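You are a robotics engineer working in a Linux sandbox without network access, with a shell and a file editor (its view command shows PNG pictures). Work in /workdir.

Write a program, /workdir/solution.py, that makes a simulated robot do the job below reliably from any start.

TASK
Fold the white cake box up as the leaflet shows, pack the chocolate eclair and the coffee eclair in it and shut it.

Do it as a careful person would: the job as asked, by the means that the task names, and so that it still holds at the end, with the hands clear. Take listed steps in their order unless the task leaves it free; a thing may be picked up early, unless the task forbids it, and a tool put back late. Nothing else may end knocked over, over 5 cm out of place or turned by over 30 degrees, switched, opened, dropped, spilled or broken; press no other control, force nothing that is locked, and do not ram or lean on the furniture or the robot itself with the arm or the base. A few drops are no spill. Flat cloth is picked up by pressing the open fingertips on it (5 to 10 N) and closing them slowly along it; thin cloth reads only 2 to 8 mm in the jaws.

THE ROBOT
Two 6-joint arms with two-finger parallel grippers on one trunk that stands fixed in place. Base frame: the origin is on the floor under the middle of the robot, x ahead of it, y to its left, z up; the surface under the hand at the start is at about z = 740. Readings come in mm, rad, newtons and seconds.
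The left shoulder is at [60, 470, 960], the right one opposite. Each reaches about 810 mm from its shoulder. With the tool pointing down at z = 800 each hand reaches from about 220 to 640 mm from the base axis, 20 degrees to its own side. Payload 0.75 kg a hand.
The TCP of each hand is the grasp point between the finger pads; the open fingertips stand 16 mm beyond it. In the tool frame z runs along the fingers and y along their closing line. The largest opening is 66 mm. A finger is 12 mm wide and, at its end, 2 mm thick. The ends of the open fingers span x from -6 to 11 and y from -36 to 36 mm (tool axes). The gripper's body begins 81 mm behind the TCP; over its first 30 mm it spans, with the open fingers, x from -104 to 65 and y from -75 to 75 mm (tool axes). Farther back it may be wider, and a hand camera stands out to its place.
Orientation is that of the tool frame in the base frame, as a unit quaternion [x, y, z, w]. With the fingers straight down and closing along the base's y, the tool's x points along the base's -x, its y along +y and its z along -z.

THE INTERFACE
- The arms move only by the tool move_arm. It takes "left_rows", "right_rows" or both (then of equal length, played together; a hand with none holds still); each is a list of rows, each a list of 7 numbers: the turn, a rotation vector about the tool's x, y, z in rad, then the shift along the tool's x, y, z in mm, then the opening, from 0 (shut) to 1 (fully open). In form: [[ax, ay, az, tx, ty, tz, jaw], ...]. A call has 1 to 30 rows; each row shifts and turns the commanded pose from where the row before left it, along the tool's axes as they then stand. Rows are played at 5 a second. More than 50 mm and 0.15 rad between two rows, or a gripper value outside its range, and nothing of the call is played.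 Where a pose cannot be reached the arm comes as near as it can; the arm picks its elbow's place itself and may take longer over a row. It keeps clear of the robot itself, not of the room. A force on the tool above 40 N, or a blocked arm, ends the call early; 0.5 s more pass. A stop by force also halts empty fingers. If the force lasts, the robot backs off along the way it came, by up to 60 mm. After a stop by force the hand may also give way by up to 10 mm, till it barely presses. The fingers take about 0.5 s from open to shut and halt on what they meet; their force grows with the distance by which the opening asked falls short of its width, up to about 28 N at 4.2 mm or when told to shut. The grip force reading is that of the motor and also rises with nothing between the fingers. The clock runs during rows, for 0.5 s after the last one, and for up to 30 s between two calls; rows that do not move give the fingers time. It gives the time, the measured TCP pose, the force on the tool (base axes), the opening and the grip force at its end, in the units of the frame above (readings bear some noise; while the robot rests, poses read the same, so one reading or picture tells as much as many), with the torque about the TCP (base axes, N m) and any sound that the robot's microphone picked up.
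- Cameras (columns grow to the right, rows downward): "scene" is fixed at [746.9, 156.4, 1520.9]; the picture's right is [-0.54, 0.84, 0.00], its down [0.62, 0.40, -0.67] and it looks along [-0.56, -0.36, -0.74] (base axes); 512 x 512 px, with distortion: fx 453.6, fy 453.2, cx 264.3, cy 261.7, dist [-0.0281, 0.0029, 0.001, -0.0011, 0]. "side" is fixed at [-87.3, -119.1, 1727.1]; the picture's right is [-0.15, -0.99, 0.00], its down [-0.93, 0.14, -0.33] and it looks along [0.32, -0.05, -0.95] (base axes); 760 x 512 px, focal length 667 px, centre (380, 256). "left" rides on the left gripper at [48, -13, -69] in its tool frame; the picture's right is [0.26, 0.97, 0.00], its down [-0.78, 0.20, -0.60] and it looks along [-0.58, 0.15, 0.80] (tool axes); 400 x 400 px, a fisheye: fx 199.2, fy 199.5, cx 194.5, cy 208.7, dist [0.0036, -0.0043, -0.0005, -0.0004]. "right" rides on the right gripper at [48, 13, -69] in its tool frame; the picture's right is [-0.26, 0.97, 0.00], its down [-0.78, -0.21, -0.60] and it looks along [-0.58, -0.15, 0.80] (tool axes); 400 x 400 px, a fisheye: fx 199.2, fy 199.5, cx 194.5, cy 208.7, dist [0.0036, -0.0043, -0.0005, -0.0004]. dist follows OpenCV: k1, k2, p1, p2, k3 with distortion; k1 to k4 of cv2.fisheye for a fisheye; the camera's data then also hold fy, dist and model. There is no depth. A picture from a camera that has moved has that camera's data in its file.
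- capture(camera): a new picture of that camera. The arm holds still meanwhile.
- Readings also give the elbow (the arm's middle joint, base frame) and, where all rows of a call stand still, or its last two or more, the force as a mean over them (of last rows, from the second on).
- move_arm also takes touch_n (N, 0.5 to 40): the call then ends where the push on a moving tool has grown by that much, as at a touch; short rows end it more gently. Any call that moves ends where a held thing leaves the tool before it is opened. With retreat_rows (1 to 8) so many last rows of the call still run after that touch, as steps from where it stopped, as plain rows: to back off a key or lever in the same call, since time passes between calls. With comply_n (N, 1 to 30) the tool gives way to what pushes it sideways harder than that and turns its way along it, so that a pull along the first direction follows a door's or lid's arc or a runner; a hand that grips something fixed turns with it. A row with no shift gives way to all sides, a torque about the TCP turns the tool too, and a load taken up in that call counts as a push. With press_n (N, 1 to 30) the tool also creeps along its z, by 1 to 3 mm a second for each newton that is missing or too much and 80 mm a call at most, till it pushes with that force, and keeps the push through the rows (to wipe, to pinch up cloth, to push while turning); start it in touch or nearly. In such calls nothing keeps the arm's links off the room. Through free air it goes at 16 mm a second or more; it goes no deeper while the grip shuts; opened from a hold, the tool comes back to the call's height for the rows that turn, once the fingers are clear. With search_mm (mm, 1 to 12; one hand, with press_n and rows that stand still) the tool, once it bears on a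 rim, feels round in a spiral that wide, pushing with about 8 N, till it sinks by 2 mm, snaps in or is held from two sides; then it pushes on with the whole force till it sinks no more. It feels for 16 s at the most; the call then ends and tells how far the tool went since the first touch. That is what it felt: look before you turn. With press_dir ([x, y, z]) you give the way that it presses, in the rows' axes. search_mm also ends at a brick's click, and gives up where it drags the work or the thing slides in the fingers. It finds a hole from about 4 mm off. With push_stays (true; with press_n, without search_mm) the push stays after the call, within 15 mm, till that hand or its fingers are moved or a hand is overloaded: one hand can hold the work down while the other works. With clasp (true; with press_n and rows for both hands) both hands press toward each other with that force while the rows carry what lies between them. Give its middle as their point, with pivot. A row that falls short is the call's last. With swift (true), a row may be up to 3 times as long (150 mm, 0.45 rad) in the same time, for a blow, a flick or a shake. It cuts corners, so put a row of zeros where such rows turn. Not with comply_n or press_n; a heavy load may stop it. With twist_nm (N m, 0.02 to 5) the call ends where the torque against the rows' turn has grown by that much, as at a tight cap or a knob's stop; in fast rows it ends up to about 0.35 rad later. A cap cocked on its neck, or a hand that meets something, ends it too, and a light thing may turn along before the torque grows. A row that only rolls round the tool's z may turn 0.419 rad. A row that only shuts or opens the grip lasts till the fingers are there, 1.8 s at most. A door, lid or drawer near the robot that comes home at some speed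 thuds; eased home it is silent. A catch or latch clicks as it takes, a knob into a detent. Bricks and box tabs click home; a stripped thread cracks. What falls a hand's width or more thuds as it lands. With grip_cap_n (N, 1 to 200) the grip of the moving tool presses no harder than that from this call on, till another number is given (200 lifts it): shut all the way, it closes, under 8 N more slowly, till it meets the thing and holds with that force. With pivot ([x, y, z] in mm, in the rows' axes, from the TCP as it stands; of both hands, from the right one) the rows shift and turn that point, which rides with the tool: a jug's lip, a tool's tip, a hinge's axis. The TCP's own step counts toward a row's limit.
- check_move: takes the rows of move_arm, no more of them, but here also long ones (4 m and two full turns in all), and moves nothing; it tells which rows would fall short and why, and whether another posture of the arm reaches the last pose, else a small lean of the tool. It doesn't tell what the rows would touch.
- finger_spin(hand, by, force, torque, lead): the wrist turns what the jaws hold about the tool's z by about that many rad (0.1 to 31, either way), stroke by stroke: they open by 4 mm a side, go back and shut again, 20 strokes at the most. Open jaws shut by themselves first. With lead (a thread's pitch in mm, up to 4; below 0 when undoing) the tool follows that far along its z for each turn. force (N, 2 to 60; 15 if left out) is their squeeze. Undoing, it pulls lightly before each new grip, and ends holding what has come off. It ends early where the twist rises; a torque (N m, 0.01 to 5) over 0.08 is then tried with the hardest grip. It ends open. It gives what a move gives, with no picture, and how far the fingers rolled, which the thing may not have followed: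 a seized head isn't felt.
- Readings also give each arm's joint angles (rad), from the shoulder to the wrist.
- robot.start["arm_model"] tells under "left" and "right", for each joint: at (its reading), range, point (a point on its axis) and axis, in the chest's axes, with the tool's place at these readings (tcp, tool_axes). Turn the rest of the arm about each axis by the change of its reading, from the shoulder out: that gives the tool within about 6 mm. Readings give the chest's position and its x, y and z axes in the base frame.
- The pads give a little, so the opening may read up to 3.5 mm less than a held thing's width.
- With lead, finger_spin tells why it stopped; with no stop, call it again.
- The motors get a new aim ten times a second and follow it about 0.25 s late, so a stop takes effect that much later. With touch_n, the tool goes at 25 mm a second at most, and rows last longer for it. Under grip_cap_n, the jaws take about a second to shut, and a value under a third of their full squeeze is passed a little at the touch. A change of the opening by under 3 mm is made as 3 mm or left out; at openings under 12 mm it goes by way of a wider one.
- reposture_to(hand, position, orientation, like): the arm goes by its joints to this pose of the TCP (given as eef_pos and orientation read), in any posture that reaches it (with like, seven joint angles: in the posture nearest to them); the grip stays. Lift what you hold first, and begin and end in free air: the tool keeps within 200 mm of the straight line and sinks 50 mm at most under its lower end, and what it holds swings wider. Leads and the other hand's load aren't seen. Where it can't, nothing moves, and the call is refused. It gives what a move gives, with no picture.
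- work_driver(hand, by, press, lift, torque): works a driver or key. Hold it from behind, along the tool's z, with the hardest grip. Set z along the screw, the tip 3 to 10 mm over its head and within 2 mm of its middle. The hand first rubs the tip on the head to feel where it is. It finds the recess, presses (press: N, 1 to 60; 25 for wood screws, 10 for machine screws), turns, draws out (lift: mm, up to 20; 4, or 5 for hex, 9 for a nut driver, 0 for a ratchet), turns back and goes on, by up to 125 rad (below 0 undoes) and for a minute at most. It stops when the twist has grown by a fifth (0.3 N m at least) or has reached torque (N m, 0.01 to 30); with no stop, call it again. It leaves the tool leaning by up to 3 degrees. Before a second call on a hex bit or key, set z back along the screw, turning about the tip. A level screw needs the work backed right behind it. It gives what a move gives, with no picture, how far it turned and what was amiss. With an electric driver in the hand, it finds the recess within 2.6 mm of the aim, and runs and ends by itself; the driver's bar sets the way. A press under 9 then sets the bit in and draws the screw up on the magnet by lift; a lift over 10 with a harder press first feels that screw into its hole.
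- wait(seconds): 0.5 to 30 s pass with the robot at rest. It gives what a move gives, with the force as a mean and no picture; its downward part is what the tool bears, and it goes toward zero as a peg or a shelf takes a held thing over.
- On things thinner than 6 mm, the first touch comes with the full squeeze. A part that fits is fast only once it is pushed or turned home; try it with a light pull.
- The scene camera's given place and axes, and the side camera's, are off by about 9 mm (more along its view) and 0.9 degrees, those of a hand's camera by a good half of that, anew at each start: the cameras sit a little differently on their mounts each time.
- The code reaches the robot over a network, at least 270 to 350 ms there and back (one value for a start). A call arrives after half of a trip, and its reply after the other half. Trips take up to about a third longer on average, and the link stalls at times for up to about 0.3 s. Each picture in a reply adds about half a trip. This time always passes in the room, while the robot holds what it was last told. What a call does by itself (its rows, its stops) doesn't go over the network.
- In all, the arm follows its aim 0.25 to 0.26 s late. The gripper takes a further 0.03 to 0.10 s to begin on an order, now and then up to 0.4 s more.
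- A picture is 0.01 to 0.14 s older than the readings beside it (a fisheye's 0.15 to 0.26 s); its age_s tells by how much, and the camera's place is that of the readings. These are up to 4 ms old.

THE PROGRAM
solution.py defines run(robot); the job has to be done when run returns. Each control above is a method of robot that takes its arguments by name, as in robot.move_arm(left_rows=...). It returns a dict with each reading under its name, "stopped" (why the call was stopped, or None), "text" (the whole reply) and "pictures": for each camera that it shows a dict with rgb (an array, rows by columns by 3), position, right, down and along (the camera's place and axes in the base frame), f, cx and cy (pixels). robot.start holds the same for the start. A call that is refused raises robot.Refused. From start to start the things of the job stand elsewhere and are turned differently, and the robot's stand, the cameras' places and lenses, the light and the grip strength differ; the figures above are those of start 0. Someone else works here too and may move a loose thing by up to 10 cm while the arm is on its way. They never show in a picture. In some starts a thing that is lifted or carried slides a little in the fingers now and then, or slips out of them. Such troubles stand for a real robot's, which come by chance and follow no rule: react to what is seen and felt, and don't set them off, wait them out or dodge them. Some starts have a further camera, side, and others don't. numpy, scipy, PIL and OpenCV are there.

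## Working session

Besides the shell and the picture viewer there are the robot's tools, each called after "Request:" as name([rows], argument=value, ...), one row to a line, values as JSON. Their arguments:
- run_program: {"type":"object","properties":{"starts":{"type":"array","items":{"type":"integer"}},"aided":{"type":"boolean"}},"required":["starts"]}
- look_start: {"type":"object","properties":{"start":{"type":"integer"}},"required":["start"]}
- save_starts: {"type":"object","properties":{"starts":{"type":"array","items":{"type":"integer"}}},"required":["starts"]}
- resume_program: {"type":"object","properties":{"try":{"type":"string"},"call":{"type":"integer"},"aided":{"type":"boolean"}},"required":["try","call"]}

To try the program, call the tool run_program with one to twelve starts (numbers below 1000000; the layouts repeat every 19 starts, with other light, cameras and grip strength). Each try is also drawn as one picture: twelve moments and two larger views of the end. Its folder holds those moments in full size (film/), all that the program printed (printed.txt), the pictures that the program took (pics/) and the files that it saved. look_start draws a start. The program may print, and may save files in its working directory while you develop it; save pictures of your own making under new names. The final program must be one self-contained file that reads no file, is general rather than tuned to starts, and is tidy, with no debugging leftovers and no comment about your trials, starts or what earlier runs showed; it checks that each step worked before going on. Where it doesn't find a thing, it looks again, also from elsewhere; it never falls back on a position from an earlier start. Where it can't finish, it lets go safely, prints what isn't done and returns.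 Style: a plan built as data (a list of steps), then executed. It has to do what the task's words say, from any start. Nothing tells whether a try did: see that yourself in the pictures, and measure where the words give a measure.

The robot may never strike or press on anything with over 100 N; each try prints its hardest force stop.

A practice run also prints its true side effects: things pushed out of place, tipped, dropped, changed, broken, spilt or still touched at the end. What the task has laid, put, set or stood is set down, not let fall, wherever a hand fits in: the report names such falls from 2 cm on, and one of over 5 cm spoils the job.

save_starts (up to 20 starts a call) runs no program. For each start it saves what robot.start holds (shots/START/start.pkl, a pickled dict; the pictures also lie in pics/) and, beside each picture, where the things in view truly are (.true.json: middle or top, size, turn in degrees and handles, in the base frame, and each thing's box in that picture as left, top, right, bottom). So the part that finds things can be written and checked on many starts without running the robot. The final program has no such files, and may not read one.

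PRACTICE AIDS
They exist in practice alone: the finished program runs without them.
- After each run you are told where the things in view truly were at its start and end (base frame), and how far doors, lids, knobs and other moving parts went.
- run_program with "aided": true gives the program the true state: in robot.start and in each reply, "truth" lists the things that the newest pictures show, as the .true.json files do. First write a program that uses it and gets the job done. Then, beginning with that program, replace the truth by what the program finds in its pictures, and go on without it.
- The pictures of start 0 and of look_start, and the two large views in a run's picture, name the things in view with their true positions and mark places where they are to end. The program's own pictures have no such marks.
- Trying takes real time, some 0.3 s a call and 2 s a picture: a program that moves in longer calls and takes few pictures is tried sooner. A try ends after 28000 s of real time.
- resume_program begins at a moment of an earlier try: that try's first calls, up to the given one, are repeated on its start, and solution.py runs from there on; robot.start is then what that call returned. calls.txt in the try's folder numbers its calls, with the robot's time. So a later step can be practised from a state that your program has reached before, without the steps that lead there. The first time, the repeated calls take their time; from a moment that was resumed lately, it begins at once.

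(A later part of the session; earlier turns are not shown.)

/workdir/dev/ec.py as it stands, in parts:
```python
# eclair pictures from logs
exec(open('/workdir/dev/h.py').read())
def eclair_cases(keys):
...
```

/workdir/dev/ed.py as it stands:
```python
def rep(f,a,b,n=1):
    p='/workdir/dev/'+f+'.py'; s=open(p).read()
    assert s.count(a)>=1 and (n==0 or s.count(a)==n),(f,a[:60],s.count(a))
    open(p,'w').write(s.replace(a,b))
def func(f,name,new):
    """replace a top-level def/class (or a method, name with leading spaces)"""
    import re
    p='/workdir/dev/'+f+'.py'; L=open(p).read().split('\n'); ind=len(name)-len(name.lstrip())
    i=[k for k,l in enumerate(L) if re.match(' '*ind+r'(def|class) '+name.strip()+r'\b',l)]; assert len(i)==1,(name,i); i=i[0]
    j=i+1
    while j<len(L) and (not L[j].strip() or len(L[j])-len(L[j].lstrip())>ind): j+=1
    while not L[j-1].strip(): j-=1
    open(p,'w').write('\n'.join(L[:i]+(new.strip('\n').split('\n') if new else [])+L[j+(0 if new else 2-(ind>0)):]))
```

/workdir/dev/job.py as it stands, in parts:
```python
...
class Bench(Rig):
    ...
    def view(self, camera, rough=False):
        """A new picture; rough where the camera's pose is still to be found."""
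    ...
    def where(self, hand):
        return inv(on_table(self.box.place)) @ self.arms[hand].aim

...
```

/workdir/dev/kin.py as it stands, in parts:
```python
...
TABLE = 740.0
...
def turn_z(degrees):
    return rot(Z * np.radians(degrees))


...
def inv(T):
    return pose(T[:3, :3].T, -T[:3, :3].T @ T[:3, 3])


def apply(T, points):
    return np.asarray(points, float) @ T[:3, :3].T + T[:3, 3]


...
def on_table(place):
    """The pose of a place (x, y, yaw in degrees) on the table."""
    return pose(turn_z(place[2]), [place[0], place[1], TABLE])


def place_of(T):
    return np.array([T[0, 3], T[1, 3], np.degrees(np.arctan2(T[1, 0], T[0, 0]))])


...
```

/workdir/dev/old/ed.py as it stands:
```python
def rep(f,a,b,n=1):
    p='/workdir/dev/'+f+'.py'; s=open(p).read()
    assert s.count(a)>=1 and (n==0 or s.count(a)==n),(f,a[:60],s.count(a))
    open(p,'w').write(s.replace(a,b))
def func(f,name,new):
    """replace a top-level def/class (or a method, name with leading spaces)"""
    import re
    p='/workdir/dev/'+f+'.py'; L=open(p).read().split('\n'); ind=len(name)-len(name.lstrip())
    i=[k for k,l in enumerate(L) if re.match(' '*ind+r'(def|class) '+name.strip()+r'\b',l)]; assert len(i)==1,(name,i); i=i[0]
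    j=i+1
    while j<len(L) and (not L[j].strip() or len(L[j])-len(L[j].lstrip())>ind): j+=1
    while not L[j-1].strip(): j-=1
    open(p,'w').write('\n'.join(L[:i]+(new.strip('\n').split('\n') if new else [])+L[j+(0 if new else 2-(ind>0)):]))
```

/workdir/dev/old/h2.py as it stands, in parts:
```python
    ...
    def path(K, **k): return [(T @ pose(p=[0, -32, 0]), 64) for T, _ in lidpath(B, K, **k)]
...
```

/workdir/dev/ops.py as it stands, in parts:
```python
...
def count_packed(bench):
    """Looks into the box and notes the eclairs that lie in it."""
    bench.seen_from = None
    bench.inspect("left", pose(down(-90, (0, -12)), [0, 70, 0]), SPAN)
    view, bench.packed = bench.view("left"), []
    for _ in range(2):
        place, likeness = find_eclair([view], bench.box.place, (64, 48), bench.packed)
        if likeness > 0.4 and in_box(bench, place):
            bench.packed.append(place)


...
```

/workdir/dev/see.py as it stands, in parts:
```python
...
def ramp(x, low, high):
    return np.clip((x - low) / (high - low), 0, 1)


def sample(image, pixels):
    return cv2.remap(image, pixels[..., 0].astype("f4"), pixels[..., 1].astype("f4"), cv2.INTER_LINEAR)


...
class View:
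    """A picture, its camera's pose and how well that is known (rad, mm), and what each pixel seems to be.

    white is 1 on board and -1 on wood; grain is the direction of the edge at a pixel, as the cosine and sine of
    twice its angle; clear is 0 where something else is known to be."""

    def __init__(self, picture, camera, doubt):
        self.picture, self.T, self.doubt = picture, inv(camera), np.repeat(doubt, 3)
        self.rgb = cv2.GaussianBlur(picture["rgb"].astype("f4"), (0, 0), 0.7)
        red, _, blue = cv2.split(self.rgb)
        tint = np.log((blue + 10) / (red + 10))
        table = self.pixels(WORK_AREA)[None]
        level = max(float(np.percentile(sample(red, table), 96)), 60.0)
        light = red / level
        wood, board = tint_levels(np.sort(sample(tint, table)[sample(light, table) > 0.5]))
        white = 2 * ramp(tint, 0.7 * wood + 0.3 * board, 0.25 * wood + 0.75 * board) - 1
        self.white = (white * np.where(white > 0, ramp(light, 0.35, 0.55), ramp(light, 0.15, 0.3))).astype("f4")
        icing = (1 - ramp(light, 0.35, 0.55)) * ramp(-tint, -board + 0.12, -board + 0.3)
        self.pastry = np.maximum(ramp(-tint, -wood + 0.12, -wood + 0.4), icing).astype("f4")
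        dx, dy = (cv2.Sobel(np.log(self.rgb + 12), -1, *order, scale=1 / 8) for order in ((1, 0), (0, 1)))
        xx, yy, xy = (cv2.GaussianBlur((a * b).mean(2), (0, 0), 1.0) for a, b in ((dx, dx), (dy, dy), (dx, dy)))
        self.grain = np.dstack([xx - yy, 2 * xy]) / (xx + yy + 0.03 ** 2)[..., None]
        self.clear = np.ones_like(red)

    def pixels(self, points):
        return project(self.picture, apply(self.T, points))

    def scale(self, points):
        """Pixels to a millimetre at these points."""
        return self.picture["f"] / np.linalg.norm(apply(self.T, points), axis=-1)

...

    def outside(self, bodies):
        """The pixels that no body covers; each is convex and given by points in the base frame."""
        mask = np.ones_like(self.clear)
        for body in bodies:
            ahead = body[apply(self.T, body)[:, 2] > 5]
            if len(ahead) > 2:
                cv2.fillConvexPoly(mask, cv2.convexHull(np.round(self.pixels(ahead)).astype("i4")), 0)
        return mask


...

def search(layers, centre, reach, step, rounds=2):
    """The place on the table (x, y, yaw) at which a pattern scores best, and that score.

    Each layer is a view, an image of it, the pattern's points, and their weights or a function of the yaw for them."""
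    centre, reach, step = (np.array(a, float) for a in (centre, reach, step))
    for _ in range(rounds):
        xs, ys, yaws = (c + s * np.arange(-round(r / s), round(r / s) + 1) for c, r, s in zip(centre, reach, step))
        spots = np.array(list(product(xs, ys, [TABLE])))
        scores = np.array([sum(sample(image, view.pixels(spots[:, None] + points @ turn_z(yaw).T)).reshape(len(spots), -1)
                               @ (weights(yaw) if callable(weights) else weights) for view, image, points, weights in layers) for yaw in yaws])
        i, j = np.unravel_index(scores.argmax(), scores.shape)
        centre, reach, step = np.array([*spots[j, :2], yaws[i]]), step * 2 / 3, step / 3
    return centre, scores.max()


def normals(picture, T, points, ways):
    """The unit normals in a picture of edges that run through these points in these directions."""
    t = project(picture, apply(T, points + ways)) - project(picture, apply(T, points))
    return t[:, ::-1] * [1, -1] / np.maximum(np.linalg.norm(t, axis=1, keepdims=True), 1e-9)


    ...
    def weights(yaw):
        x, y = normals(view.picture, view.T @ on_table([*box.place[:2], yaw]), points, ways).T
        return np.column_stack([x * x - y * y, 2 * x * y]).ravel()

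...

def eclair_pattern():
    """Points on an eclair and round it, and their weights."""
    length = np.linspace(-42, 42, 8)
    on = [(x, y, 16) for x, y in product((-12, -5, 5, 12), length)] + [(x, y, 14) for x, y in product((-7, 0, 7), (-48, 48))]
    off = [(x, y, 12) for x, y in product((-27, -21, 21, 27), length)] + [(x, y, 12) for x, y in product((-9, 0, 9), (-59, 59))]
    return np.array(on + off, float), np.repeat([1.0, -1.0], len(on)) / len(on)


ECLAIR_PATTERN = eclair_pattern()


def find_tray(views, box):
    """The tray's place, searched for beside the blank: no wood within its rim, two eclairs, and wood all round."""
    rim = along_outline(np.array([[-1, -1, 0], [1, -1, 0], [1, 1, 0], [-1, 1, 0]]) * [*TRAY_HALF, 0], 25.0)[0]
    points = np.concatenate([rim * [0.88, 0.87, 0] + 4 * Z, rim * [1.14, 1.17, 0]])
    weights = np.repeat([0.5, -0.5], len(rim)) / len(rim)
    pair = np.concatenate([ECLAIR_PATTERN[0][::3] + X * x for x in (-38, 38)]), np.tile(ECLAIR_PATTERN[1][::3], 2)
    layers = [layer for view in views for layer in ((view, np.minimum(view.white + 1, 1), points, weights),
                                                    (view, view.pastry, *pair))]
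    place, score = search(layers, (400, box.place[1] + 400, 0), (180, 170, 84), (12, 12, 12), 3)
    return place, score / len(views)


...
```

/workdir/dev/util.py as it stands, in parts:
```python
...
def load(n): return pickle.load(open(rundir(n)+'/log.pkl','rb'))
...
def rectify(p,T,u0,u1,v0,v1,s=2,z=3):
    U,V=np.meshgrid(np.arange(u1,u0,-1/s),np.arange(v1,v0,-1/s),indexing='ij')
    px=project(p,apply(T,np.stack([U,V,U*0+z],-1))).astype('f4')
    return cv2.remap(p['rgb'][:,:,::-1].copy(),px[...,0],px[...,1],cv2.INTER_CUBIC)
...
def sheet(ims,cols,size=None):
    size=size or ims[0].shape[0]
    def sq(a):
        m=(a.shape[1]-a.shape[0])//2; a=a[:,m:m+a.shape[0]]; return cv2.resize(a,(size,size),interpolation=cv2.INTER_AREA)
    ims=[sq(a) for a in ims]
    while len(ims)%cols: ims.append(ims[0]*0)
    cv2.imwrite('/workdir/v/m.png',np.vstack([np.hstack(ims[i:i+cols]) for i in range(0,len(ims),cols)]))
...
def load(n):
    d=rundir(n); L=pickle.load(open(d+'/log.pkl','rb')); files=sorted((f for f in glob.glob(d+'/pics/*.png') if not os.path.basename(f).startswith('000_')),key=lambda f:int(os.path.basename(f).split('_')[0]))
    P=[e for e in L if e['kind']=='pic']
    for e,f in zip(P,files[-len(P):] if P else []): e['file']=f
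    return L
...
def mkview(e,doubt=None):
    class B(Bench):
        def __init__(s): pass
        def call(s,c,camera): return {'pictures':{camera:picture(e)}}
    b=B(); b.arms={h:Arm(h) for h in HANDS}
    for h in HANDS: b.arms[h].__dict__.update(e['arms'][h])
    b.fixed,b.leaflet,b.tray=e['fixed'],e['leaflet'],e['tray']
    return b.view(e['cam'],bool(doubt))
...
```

View /workdir/v/m.png

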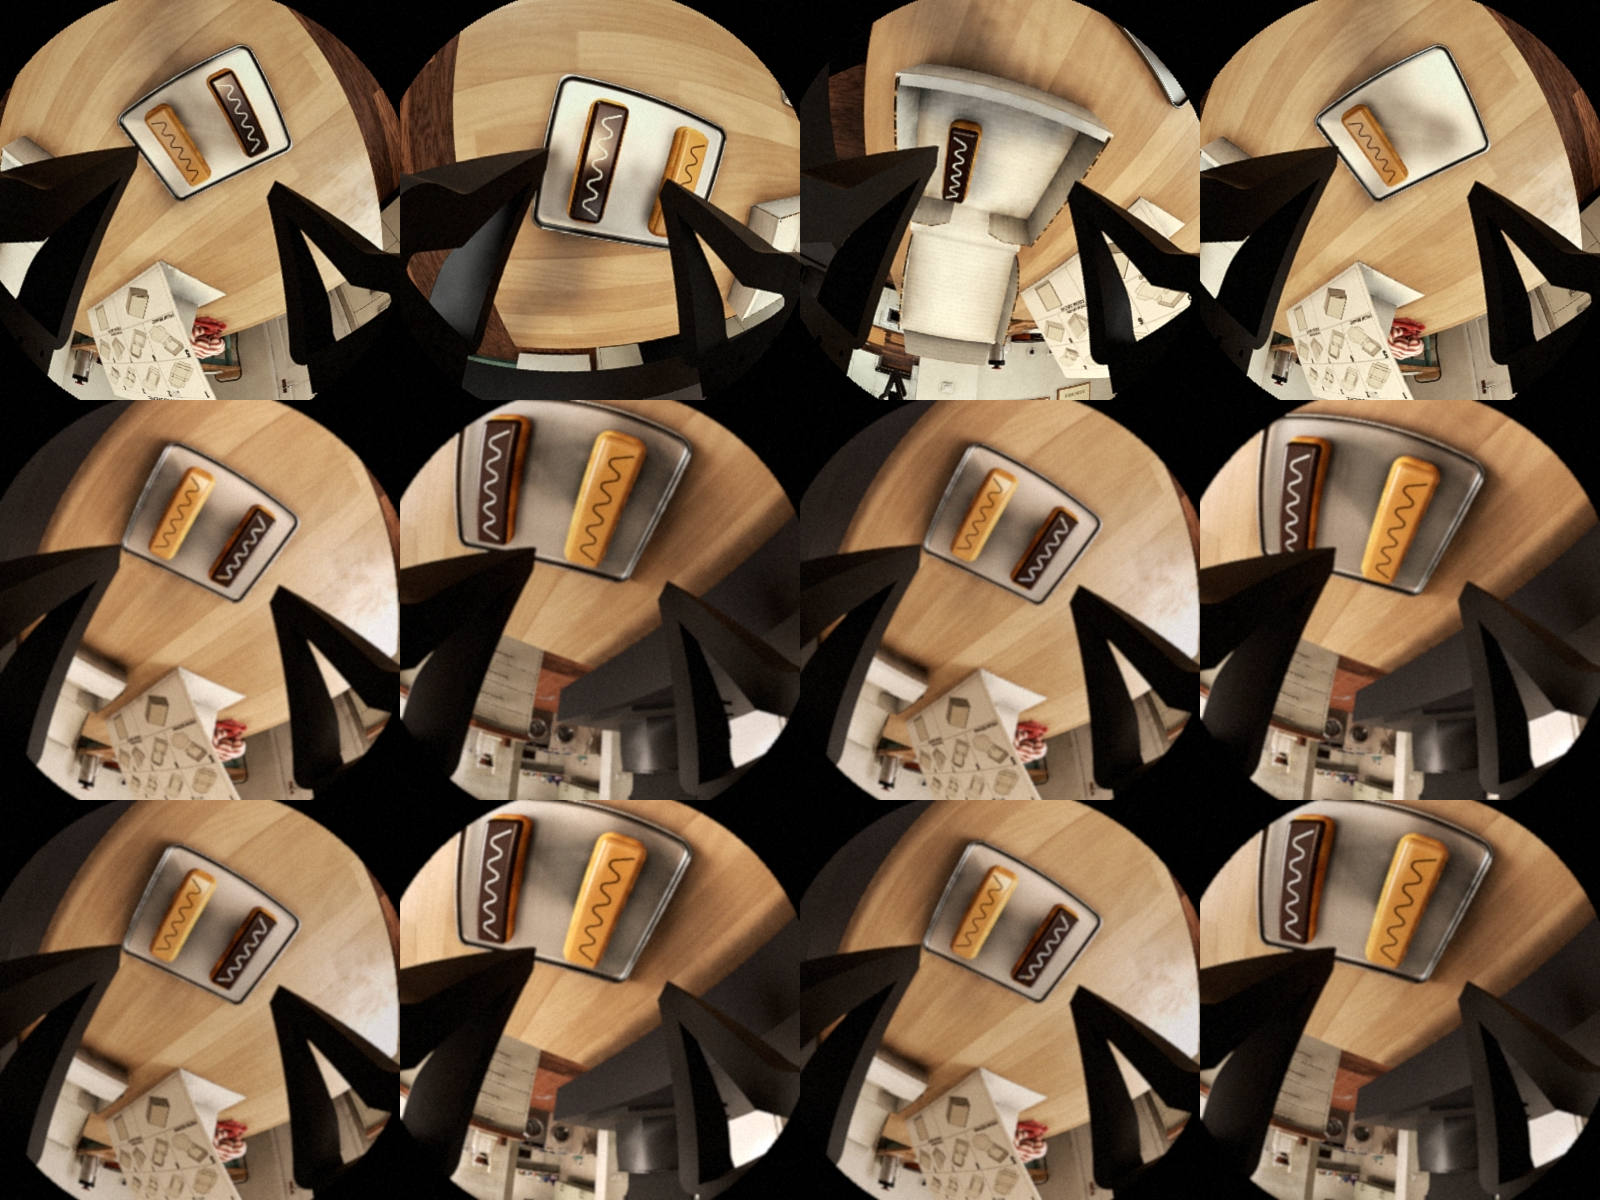

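```bash
cd /workdir/dev && cat > /tmp/e5.py <<'EOF'
import sys; sys.path.insert(0,'/workdir/dev')
from ed import *
func('see','search','''
def search(layers, centre, reach, step, rounds=2):
    """The place on the table (x, y, yaw) at which a pattern scores best, and that score.

    Each layer is a view, an image of it, the pattern's points, and their weights or a function of the yaw for them.
    With several columns of weights, the one that scores worst counts."""
    def scores(yaw):
        total = sum(sample(image, view.pixels(spots[:, None] + points @ turn_z(yaw).T)).reshape(len(spots), -1)
                    @ (weights(yaw) if callable(weights) else weights) for view, image, points, weights in layers)
        return total.reshape(len(spots), -1).min(1)

    centre, reach, step = (np.array(a, float) for a in (centre, reach, step))
    for _ in range(rounds):
        xs, ys, yaws = (c + s * np.arange(-round(r / s), round(r / s) + 1) for c, r, s in zip(centre, reach, step))
        spots = np.array(list(product(xs, ys, [TABLE])))
        table = np.array([scores(yaw) for yaw in yaws])
        i, j = np.unravel_index(table.argmax(), table.shape)
        centre, reach, step = np.array([*spots[j, :2], yaws[i]]), step * 2 / 3, step / 3
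    return centre, table.max()
''')
rep('see','''        icing = (1 - ramp(light, 0.35, 0.55)) * ramp(-tint, -board + 0.12, -board + 0.3)
        self.pastry = np.maximum(ramp(-tint, -wood + 0.12, -wood + 0.4), icing).astype("f4")
''','''        warm = ramp(-tint, -board + 0.12, -board + 0.34)
        pastry = np.maximum(ramp(-tint, -wood + 0.1, -wood + 0.35), (1 - ramp(light, 0.35, 0.55)) * warm)
        self.pastry = (0.4 * warm + 0.6 * pastry - 0.4).astype("f4")
''')
rep('see','''    white is 1 on board and -1 on wood; grain''','''    white is 1 on board and -1 on wood; pastry is above 0 on an eclair and below 0 on board and metal; grain''')
func('see','eclair_pattern','''
def eclair_pattern():
    """Points on an eclair, beyond its ends and beside it, with a column of weights for each of its two sides."""
    length = np.linspace(-42, 42, 7)
    parts = [(product((-12, -4, 4, 12), length), (0.65, 0.65)), (product((-8, 0, 8), (-49, 49)), (0.35, 0.35)),
             (product((-8, 0, 8), (-58, 58)), (-0.35, -0.35)), (product((-27, -21), length), (-0.5, -0.15)),
             (product((21, 27), length), (-0.15, -0.5))]
    parts = [(list(points), np.array(weight)) for points, weight in parts]
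    return (np.array([(x, y, 16) for points, _ in parts for x, y in points], float),
            np.array([weight / len(points) for points, weight in parts for _ in points]))
''')
func('see','find_eclair','''
def find_eclair(view, centre, reach, others=()):
    """The place of the most eclair-like thing near a point, other than those at given places, and how like it is."""
    taken = [apply(on_table(other), list(product((-17, 17), (-53, 53), (6, 26)))) for other in others]
    layer = view, view.pastry * view.clear * view.outside(taken), *ECLAIR_PATTERN
    return search([layer], (centre[0], centre[1], 0), (*reach, 84), (7, 7, 12), 3)
''')
rep('see',"np.tile(ECLAIR_PATTERN[1][::3], 2)","np.tile(ECLAIR_PATTERN[1][::3].mean(1), 2)")
rep('see',"(view, view.pastry, *pair))]","(view, view.pastry * view.clear, *pair))]")
EOF
python /tmp/e5.py; cat > /tmp/t.py <<'EOF'
exec(open('/workdir/dev/ec.py').read().split("if __name__")[0])
C=pickle.load(open('/workdir/ds/eclair.pk','rb'))
ims=[]
for c in C:
    if c['key']=='70.12' and c['p']['n']>1305: continue
    v=mkview(c['p']); tr=list(c['tr'].values()); out=f"{c['key']} {c['p']['n']} {c['fn'][:5]}"
    cen,reach=(c['p']['box']['place'],(64,48)) if c['fn'][0]=='c' else (c['p']['tray'],(120,120))
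    got=[]; t0=time.process_time()
    for k in range(3):
        p,s=find_eclair(v,cen,reach,got); got.append(p)
        n,t=min(c['tr'].items(),key=lambda t:np.linalg.norm(t[1][:2]-p[:2])); e=place_of(inv(on_table(t[:3]))@on_table(p)); e[2]=(e[2]+90)%180-90
        out+=f" | {s:.2f} "+(f"{n[:3]} {e}" if np.hypot(*e[:2])<30 else '---')
    print(out,f'{(time.process_time()-t0)/3:.1f}s')
    if c['fn'][0]!='p': ims.append(cv2.cvtColor(np.clip(100+250*v.pastry*v.clear,0,255).astype('u1'),cv2.COLOR_GRAY2BGR))
sheet(ims,5,300)
EOF
python /tmp/t.py
```

```text
70.2 869 find_ | 0.80 cho [-2.3  0.6 -2. ] | 0.81 cof [ 1.9  0.8 -3.3] | 0.37 cho [-2.4 -1.8 -0.7] 0.1s
70.2 871 pack_ | 0.73 cho [-3.   0.4  0.7] | 0.52 cof [ 0.1 -1.3 -3.3] | 0.40 cho [-3.2  1.2  0.7] 0.1s
70.2 892 count | 0.64 cho [ 1.8 -0.2  1.3] | 0.22 cho [2.7 1.2 1.3] | 0.22 cho [2.6 8.3 1.3] 0.0s
70.2 895 find_ | 0.80 cof [ 2.9  0.2 -2. ] | 0.36 cof [ 2.  -2.4 -2. ] | 0.32 cof [ 1.4 -3.4 -2. ] 0.1s
70.2 897 pack_ | 0.88 cof [-2.   0.6 -0.7] | 0.39 cof [-3.   1.1 -2. ] | 0.38 cof [-2.2  1.3 -2. ] 0.1s
70.2 900 pack_ | 0.93 cof [-2.   0.6 -0.7] | 0.39 cof [-1.7  2.3  0.7] | 0.38 cof [-2.8  3.6 -0.7] 0.1s
70.2 903 pack_ | 0.87 cof [-0.5  0.9 -3.3] | 0.39 cof [-0.7  1.7 -3.3] | 0.39 cof [ 0.   1.9 -4.7] 0.1s
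70.2 927 count | 0.96 cof [-0.3 -2.7 -0.7] | 0.69 cho [ 2.6 -0.5  0. ] | 0.33 cof [ 0.7  5.  -0.7] 0.0s
70.7 1018 find_ | 0.79 cof [-4.7  4.  -0.6] | 0.74 cho [-6.2  4.2 -0.6] | 0.38 cof [-5.8  1.  -0.6] 0.1s
70.7 1021 pack_ | 0.72 cho [-4.7  2.2 -0.6] | 0.54 cof [-3.5  0.3 -3.3] | 0.39 cho [-5.1  4.4  0.7] 0.1s
70.7 1039 count | 0.66 cho [-0.6  2.4 -1.6] | 0.29 cho [ 0.2  8.6 -3. ] | 0.30 cho [ 1.1 16.3 -0.3] 0.0s
70.7 1042 find_ | 0.75 cof [-5.4  4.4 -0.6] | 0.36 cof [-5.   2.3  0.7] | 0.25 cof [-6.1 -9.1 -0.6] 0.1s
70.7 1045 pack_ | 0.81 cof [-5.6  2.7  0.7] | 0.34 cof [-6.5  4.2 -0.6] | 0.31 cof [-7.8  5.1 -0.6] 0.1s
70.7 1067 count | 0.94 cof [-2.3 -1.3 -0.6] | 0.65 cho [ 1.5 -0.2  1. ] | 0.32 cho [2.3 6.7 1. ] 0.0s
70.12 1287 find_ | 0.88 cof [-4.1 -1.4  1.4] | 0.79 cho [-3.8 -0.8  1.4] | 0.39 cof [-2.1 -2.8  1.4] 0.1s
70.12 1289 pack_ | 0.52 cho [-4.3  3.3 -6.6] | 0.42 cof [-3.3  9.7 -1.3] | 0.35 --- 0.1s
70.12 1299 find_ | 0.87 cof [-4.6 -0.4  0. ] | 0.76 cho [-3.8 -0.8  2.7] | 0.40 cof [-3.3 -1.6 -1.3] 0.1s
70.12 1301 pack_ | 0.51 cho [-4.7  1.8 -1.3] | 0.46 cof [-2.8 -2.5 -1.3] | 0.34 --- 0.1s
70.5 1187 find_ | 0.77 cof [ 1.7  0.4 -0.9] | 0.84 cho [ 1.9 -1.7 -0.9] | 0.44 --- 0.1s
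70.5 1190 pack_ | 0.69 cho [ 0.5 -3.6  0.4] | 0.48 --- | 0.43 cof [ 2.8 -3.4 -4.9] 0.1s
70.5 1211 count | 0.58 cho [-0.1  4.  -0.9] | 0.22 cho [-0.4  9.5  1.8] | 0.22 cho [-0.6 15.7  1.8] 0.0s
70.5 1214 find_ | 0.79 cof [ 1.7  0.4 -2.2] | 0.39 --- | 0.35 cof [ 1.6 -2.4  0.4] 0.1s
70.5 1216 pack_ | 0.77 cof [ 0.  -3.2 -0.9] | 0.35 --- | 0.38 cof [ 0.  -3.2 -2.2] 0.1s
70.5 1236 count | 0.72 cof [ -0.5 -16.    1.8] | 0.59 cho [ 1.8 -0.9 -4.6] | 0.31 cof [  0.8 -28.6   1.8] 0.0s
```

View /workdir/v/m.png

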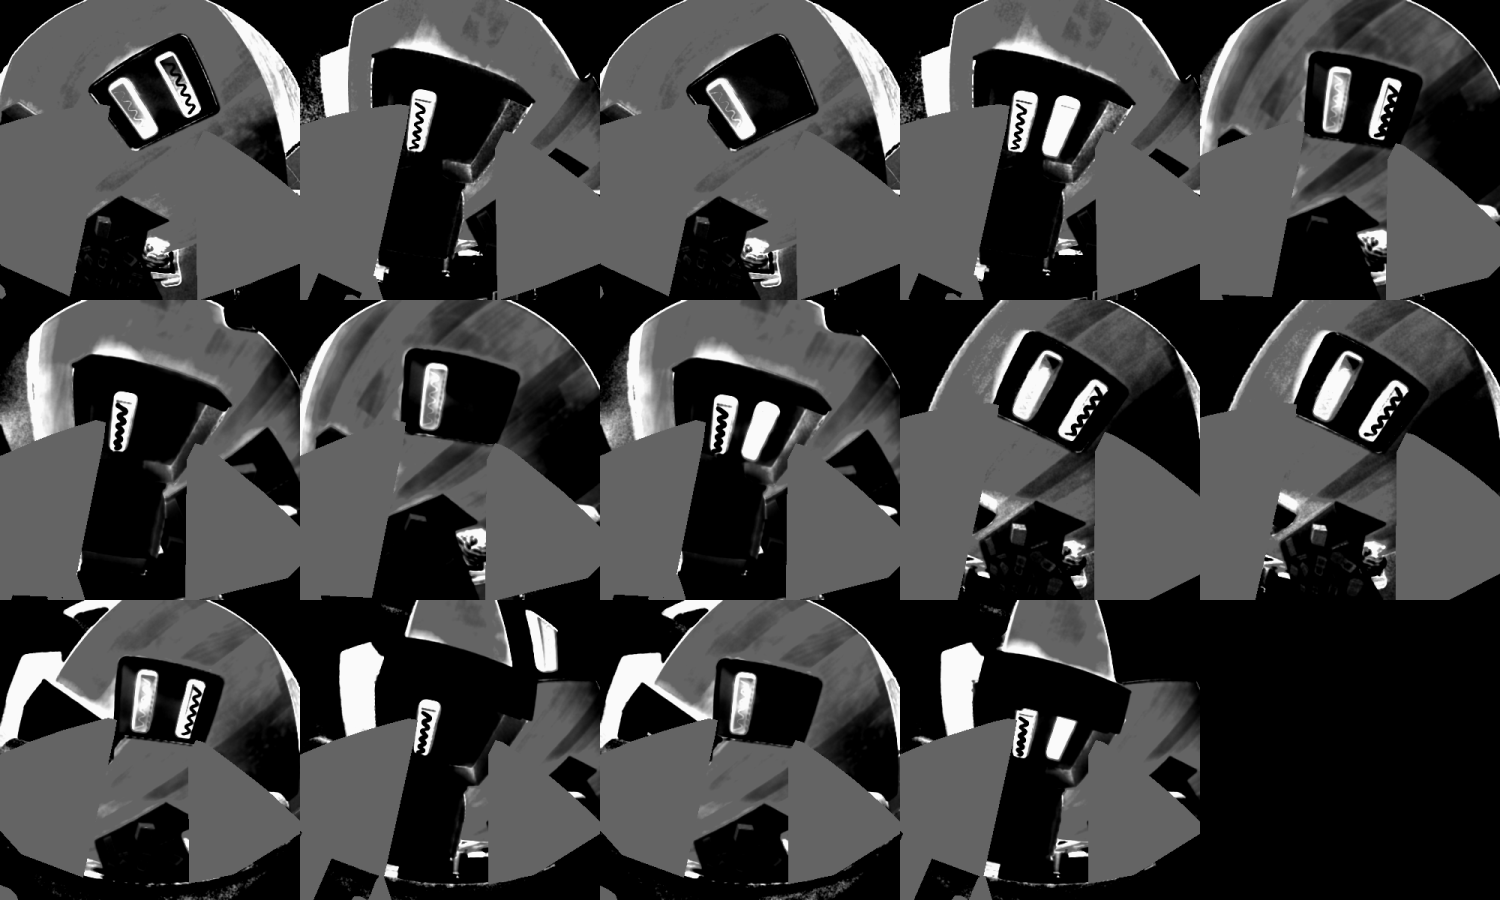

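```bash
cd /workdir/dev && cat > /tmp/t.py <<'EOF'
exec(open('/workdir/dev/ec.py').read().split("if __name__")[0])
C=pickle.load(open('/workdir/ds/eclair.pk','rb'))
ims=[]
for c in C:
    if (c['key'],c['p']['n']) not in (('70.2',869),('70.2',871),('70.2',927),('70.7',1018),('70.7',1021),('70.12',1287),('70.12',1289),('70.5',1187),('70.5',1190)): continue
    v=mkview(c['p']); r,g,b=cv2.split(v.rgb); warm=np.log((r+10)/(b+10))
    for n,t in c['tr'].items():
        p,s=find_eclair(v,t,(8,8)); B=on_table(p)
        xs=np.arange(-28,29,4); pts=np.array([[(x,y,16) for y in range(-40,41,8)] for x in xs],float)
        print(c['key'],c['p']['n'],n[:3],(np.median(sample(warm,v.pixels(apply(B,pts))),1)*10).round().astype(int))
        im=rectify(v.picture,v.T@B,-35,35,-70,70,2,16); w=rectify({**v.picture,'rgb':np.dstack([np.clip(warm*140,0,255).astype('u1')]*3)},v.T@B,-35,35,-70,70,2,16)
        ims.append(np.vstack([im,w]))
sheet(ims,6,260)
EOF
python /tmp/t.py
```

```text
70.2 869 cho [ 3  3  3  5 12  4  4  2  2  4  6  5  2  1  1]
70.2 869 cof [ 2  2  4  8  6  7  7  7  9 12 10  4  3  3  3]
70.2 871 cho [ 1  1  1  2 10  4  2  3  3  4 12 10  2  2  2]
70.2 871 cof [ 1  1  3  6  8  7  8  8  7 10 13 13  3  2  1]
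70.2 927 cho [2 2 3 8 9 4 4 4 8 8 8 3 2 2 2]
70.2 927 cof [ 2  2  3 10 15 11 11 12 11 11 11  5  3  3  3]
70.7 1018 cho [ 3  4  4  5 13 13  6  4  2  2  4  1  1  1  1]
70.7 1018 cof [ 4  4  4  7 10  7  7  9  8  8  8  6  3  3  3]
70.7 1021 cho [ 2  2  3  5  7  5  3  2  3  6 11  6  3  3  3]
70.7 1021 cof [ 1  1  3  7  7  6  6  6  7 10 11  9  3  3  2]
70.12 1287 cho [ 3  3  3  7 16 11  6  6  3  3  5  3  2  2  2]
70.12 1287 cof [ 4  4  4  5 13 11 10 10 11 10  9  7  5  3  3]
70.12 1289 cho [ 3  3  4  7 16 16  8  6  3  3  6  6  3  3  3]
70.12 1289 cof [ 3  3  3  7 13 11 12 12 11 11  8  6  3  3  3]
70.5 1187 cho [ 2  2  2  5 12  7  4  4  1  2  4  1  0  0  0]
70.5 1187 cof [ 2  2  3  4 11  7  7  8  8  7  6  5  2  2  2]
70.5 1190 cho [0 0 0 1 6 2 1 3 2 3 7 5 1 1 1]
70.5 1190 cof [0 0 1 5 5 5 5 5 4 5 9 5 1 1 1]
```

View /workdir/v/m.png

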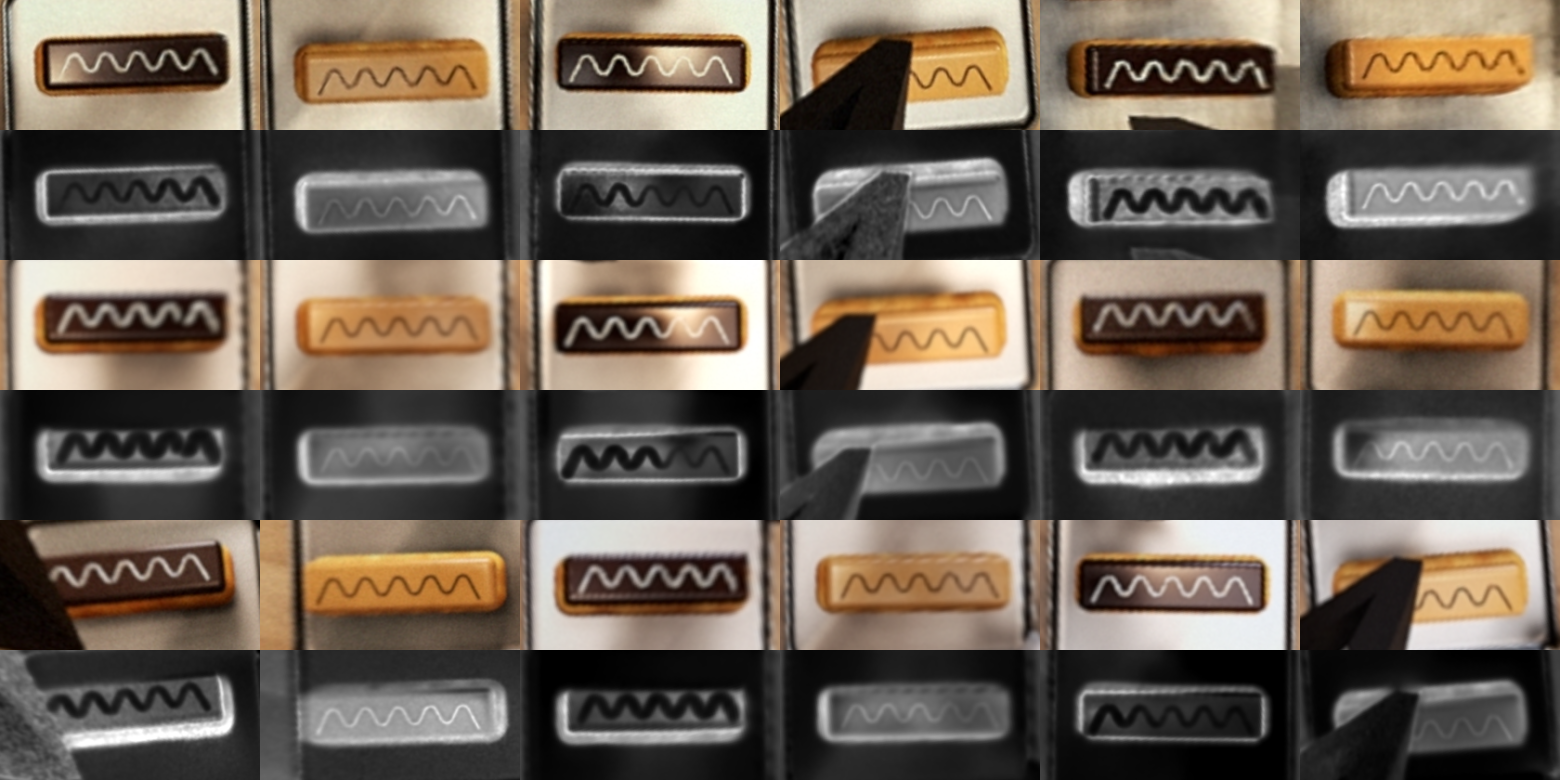

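```bash
cd /workdir/dev && cat > /tmp/e6.py <<'EOF'
import sys; sys.path.insert(0,'/workdir/dev')
from ed import *
rep('see','''        warm = ramp(-tint, -board + 0.12, -board + 0.34)
        pastry = np.maximum(ramp(-tint, -wood + 0.1, -wood + 0.35), (1 - ramp(light, 0.35, 0.55)) * warm)
        self.pastry = (0.4 * warm + 0.6 * pastry - 0.4).astype("f4")
''','')
rep('see','''pastry is above 0 on an eclair and below 0 on board and metal; grain''','grain')
rep('see','''    def outside(self, bodies):''','''    def pastry(self, place):
        """Above 0 on what is narrow, and browner or darker than its surroundings, at the scale of this place."""
        brown = np.log(self.rgb + 10) @ np.array([0.65, 0, -1], "f4")
        brown[self.clear == 0] = np.percentile(brown, 30)
        size = int(np.clip(52 * self.scale([*place[:2], TABLE]), 9, 120))
        relief = cv2.morphologyEx(brown, cv2.MORPH_TOPHAT, cv2.getStructuringElement(cv2.MORPH_ELLIPSE, (size, size)))
        return (ramp(relief, 0.15, 0.45) - 0.4) * self.clear

    def outside(self, bodies):''')
func('see','find_eclair','''
def find_eclair(view, centre, reach, others=()):
    """The place of the most eclair-like thing near a point, other than those at given places, and how like it is."""
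    taken = [apply(on_table(other), list(product((-17, 17), (-53, 53), (6, 26)))) for other in others]
    layer = view, np.where(view.outside(taken), view.pastry(centre), np.float32(-0.4)), *ECLAIR_PATTERN
    return search([layer], (centre[0], centre[1], 0), (*reach, 84), (7, 7, 12), 3)
''')
rep('see',"(view, view.pastry * view.clear, *pair))]","(view, view.pastry(centre), *pair))]")
rep('see',"""    layers = [layer for view in views for layer in ((view, np.minimum""","""    centre = (400, box.place[1] + 400, 0)
    layers = [layer for view in views for layer in ((view, np.minimum""")
rep('see',"search(layers, (400, box.place[1] + 400, 0),","search(layers, centre,")
EOF
python /tmp/e6.py; cat > te.py <<'EOF'
exec(open('/workdir/dev/ec.py').read().split("if __name__")[0])
C=pickle.load(open('/workdir/ds/eclair.pk','rb'))
ims=[]
for c in C:
    if c['key']=='70.12' and c['p']['n']>1305: continue
    v=mkview(c['p']); tr=list(c['tr'].values()); out=f"{c['key']} {c['p']['n']} {c['fn'][:5]}"
    cen,reach=(c['p']['box']['place'],(64,48)) if c['fn'][0]=='c' else (c['p']['tray'],(120,120))
    got=[]; t0=time.process_time()
    for k in range(3):
        p,s=find_eclair(v,cen,reach,got); got.append(p)
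        n,t=min(c['tr'].items(),key=lambda t:np.linalg.norm(t[1][:2]-p[:2])); e=place_of(inv(on_table(t[:3]))@on_table(p)); e[2]=(e[2]+90)%180-90
        out+=f" | {s:.2f} "+(f"{n[:3]} {e}" if np.hypot(*e[:2])<30 else '---')
    print(out,f'{(time.process_time()-t0)/3:.1f}s')
    ims.append(cv2.cvtColor(np.clip(100+250*v.pastry(cen),0,255).astype('u1'),cv2.COLOR_GRAY2BGR))
sheet(ims,6,250)
EOF
python te.py
```

```text
70.2 869 find_ | 0.93 cof [ 1.6  2.3 -3.3] | 0.88 cho [-1.9  2.3 -2. ] | 0.25 --- 0.1s
70.2 871 pack_ | 0.85 cho [ 0.2  0.5 -2. ] | 0.56 cof [ 0.3 -2.1 -4.7] | 0.31 --- 0.1s
70.2 892 count | 0.65 cho [3.1 5.1 2.7] | 0.21 --- | 0.20 --- 0.1s
70.2 895 find_ | 0.93 cof [ 2.5  1.7 -0.7] | 0.22 --- | 0.21 --- 0.1s
70.2 897 pack_ | 0.98 cof [-1.6 -1.   0.7] | 0.23 --- | 0.30 --- 0.1s
70.2 900 pack_ | 0.98 cof [-1.  -3.2 -3.3] | 0.31 --- | 0.19 --- 0.1s
70.2 903 pack_ | 0.96 cof [-1.4 -1.7 -3.3] | 0.36 --- | 0.24 --- 0.1s
70.2 927 count | 0.89 cof [ 0.5 -2.  -3.3] | 0.72 cho [ 2.5 -1.3  0. ] | 0.25 --- 0.0s
70.7 1018 find_ | 0.87 cho [-5.6  3.8  0.7] | 0.87 cof [-4.3  4.7  0.7] | 0.20 --- 0.1s
70.7 1021 pack_ | 0.85 cho [-3.2  0.3 -2. ] | 0.69 cof [-3.3 -0.7 -4.6] | 0.17 --- 0.1s
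70.7 1039 count | 0.76 cho [ 1.5 -0.2  1. ] | 0.23 --- | 0.11 --- 0.0s
70.7 1042 find_ | 0.86 cof [-5.   5.1  0.7] | 0.22 --- | 0.09 --- 0.1s
70.7 1045 pack_ | 0.93 cof [-6.1  2.1 -0.6] | 0.22 --- | 0.20 --- 0.1s
70.7 1067 count | 0.86 cof [-2.   1.8 -3.3] | 0.72 cho [ 1.4 -1.  -0.3] | 0.29 --- 0.0s
70.12 1287 find_ | 0.85 cof [-4.8 -1.2  0. ] | 0.89 cho [-2.3 -1.3  2.7] | 0.25 --- 0.1s
70.12 1289 pack_ | 0.84 cof [-5.3  3.   1.4] | 0.63 cho [-4.9  1.1 -8. ] | 0.44 --- 0.1s
70.12 1299 find_ | 0.85 cof [-5.4 -0.2  0. ] | 0.88 cho [-3.2  1.4  1.4] | 0.23 --- 0.1s
70.12 1301 pack_ | 0.86 cof [-4.7  2.   0. ] | 0.51 cho [-12.   -0.9  17.4] | 0.42 --- 0.1s
70.5 1187 find_ | 0.92 cof [3.9 0.7 0.4] | 0.93 cho [ 2.5 -2.2  1.8] | 0.56 --- 0.1s
70.5 1190 pack_ | 0.88 cho [ 1.9 -1.7  0.4] | 0.63 --- | 0.58 cof [ 2.5 -5.1 -7.6] 0.1s
70.5 1211 count | 0.71 cho [ 2.   0.7 -2.2] | 0.16 --- | 0.14 --- 0.1s
70.5 1214 find_ | 0.94 cof [3.9 0.7 0.4] | 0.52 --- | 0.23 --- 0.1s
70.5 1216 pack_ | 0.90 cof [ 1.  -5.8 -3.6] | 0.43 --- | 0.21 --- 0.2s
70.5 1236 count | 0.74 cof [  1.2 -14.5   0.4] | 0.73 cho [ 2.4 -2.5 -1.9] | 0.16 --- 0.1s
```

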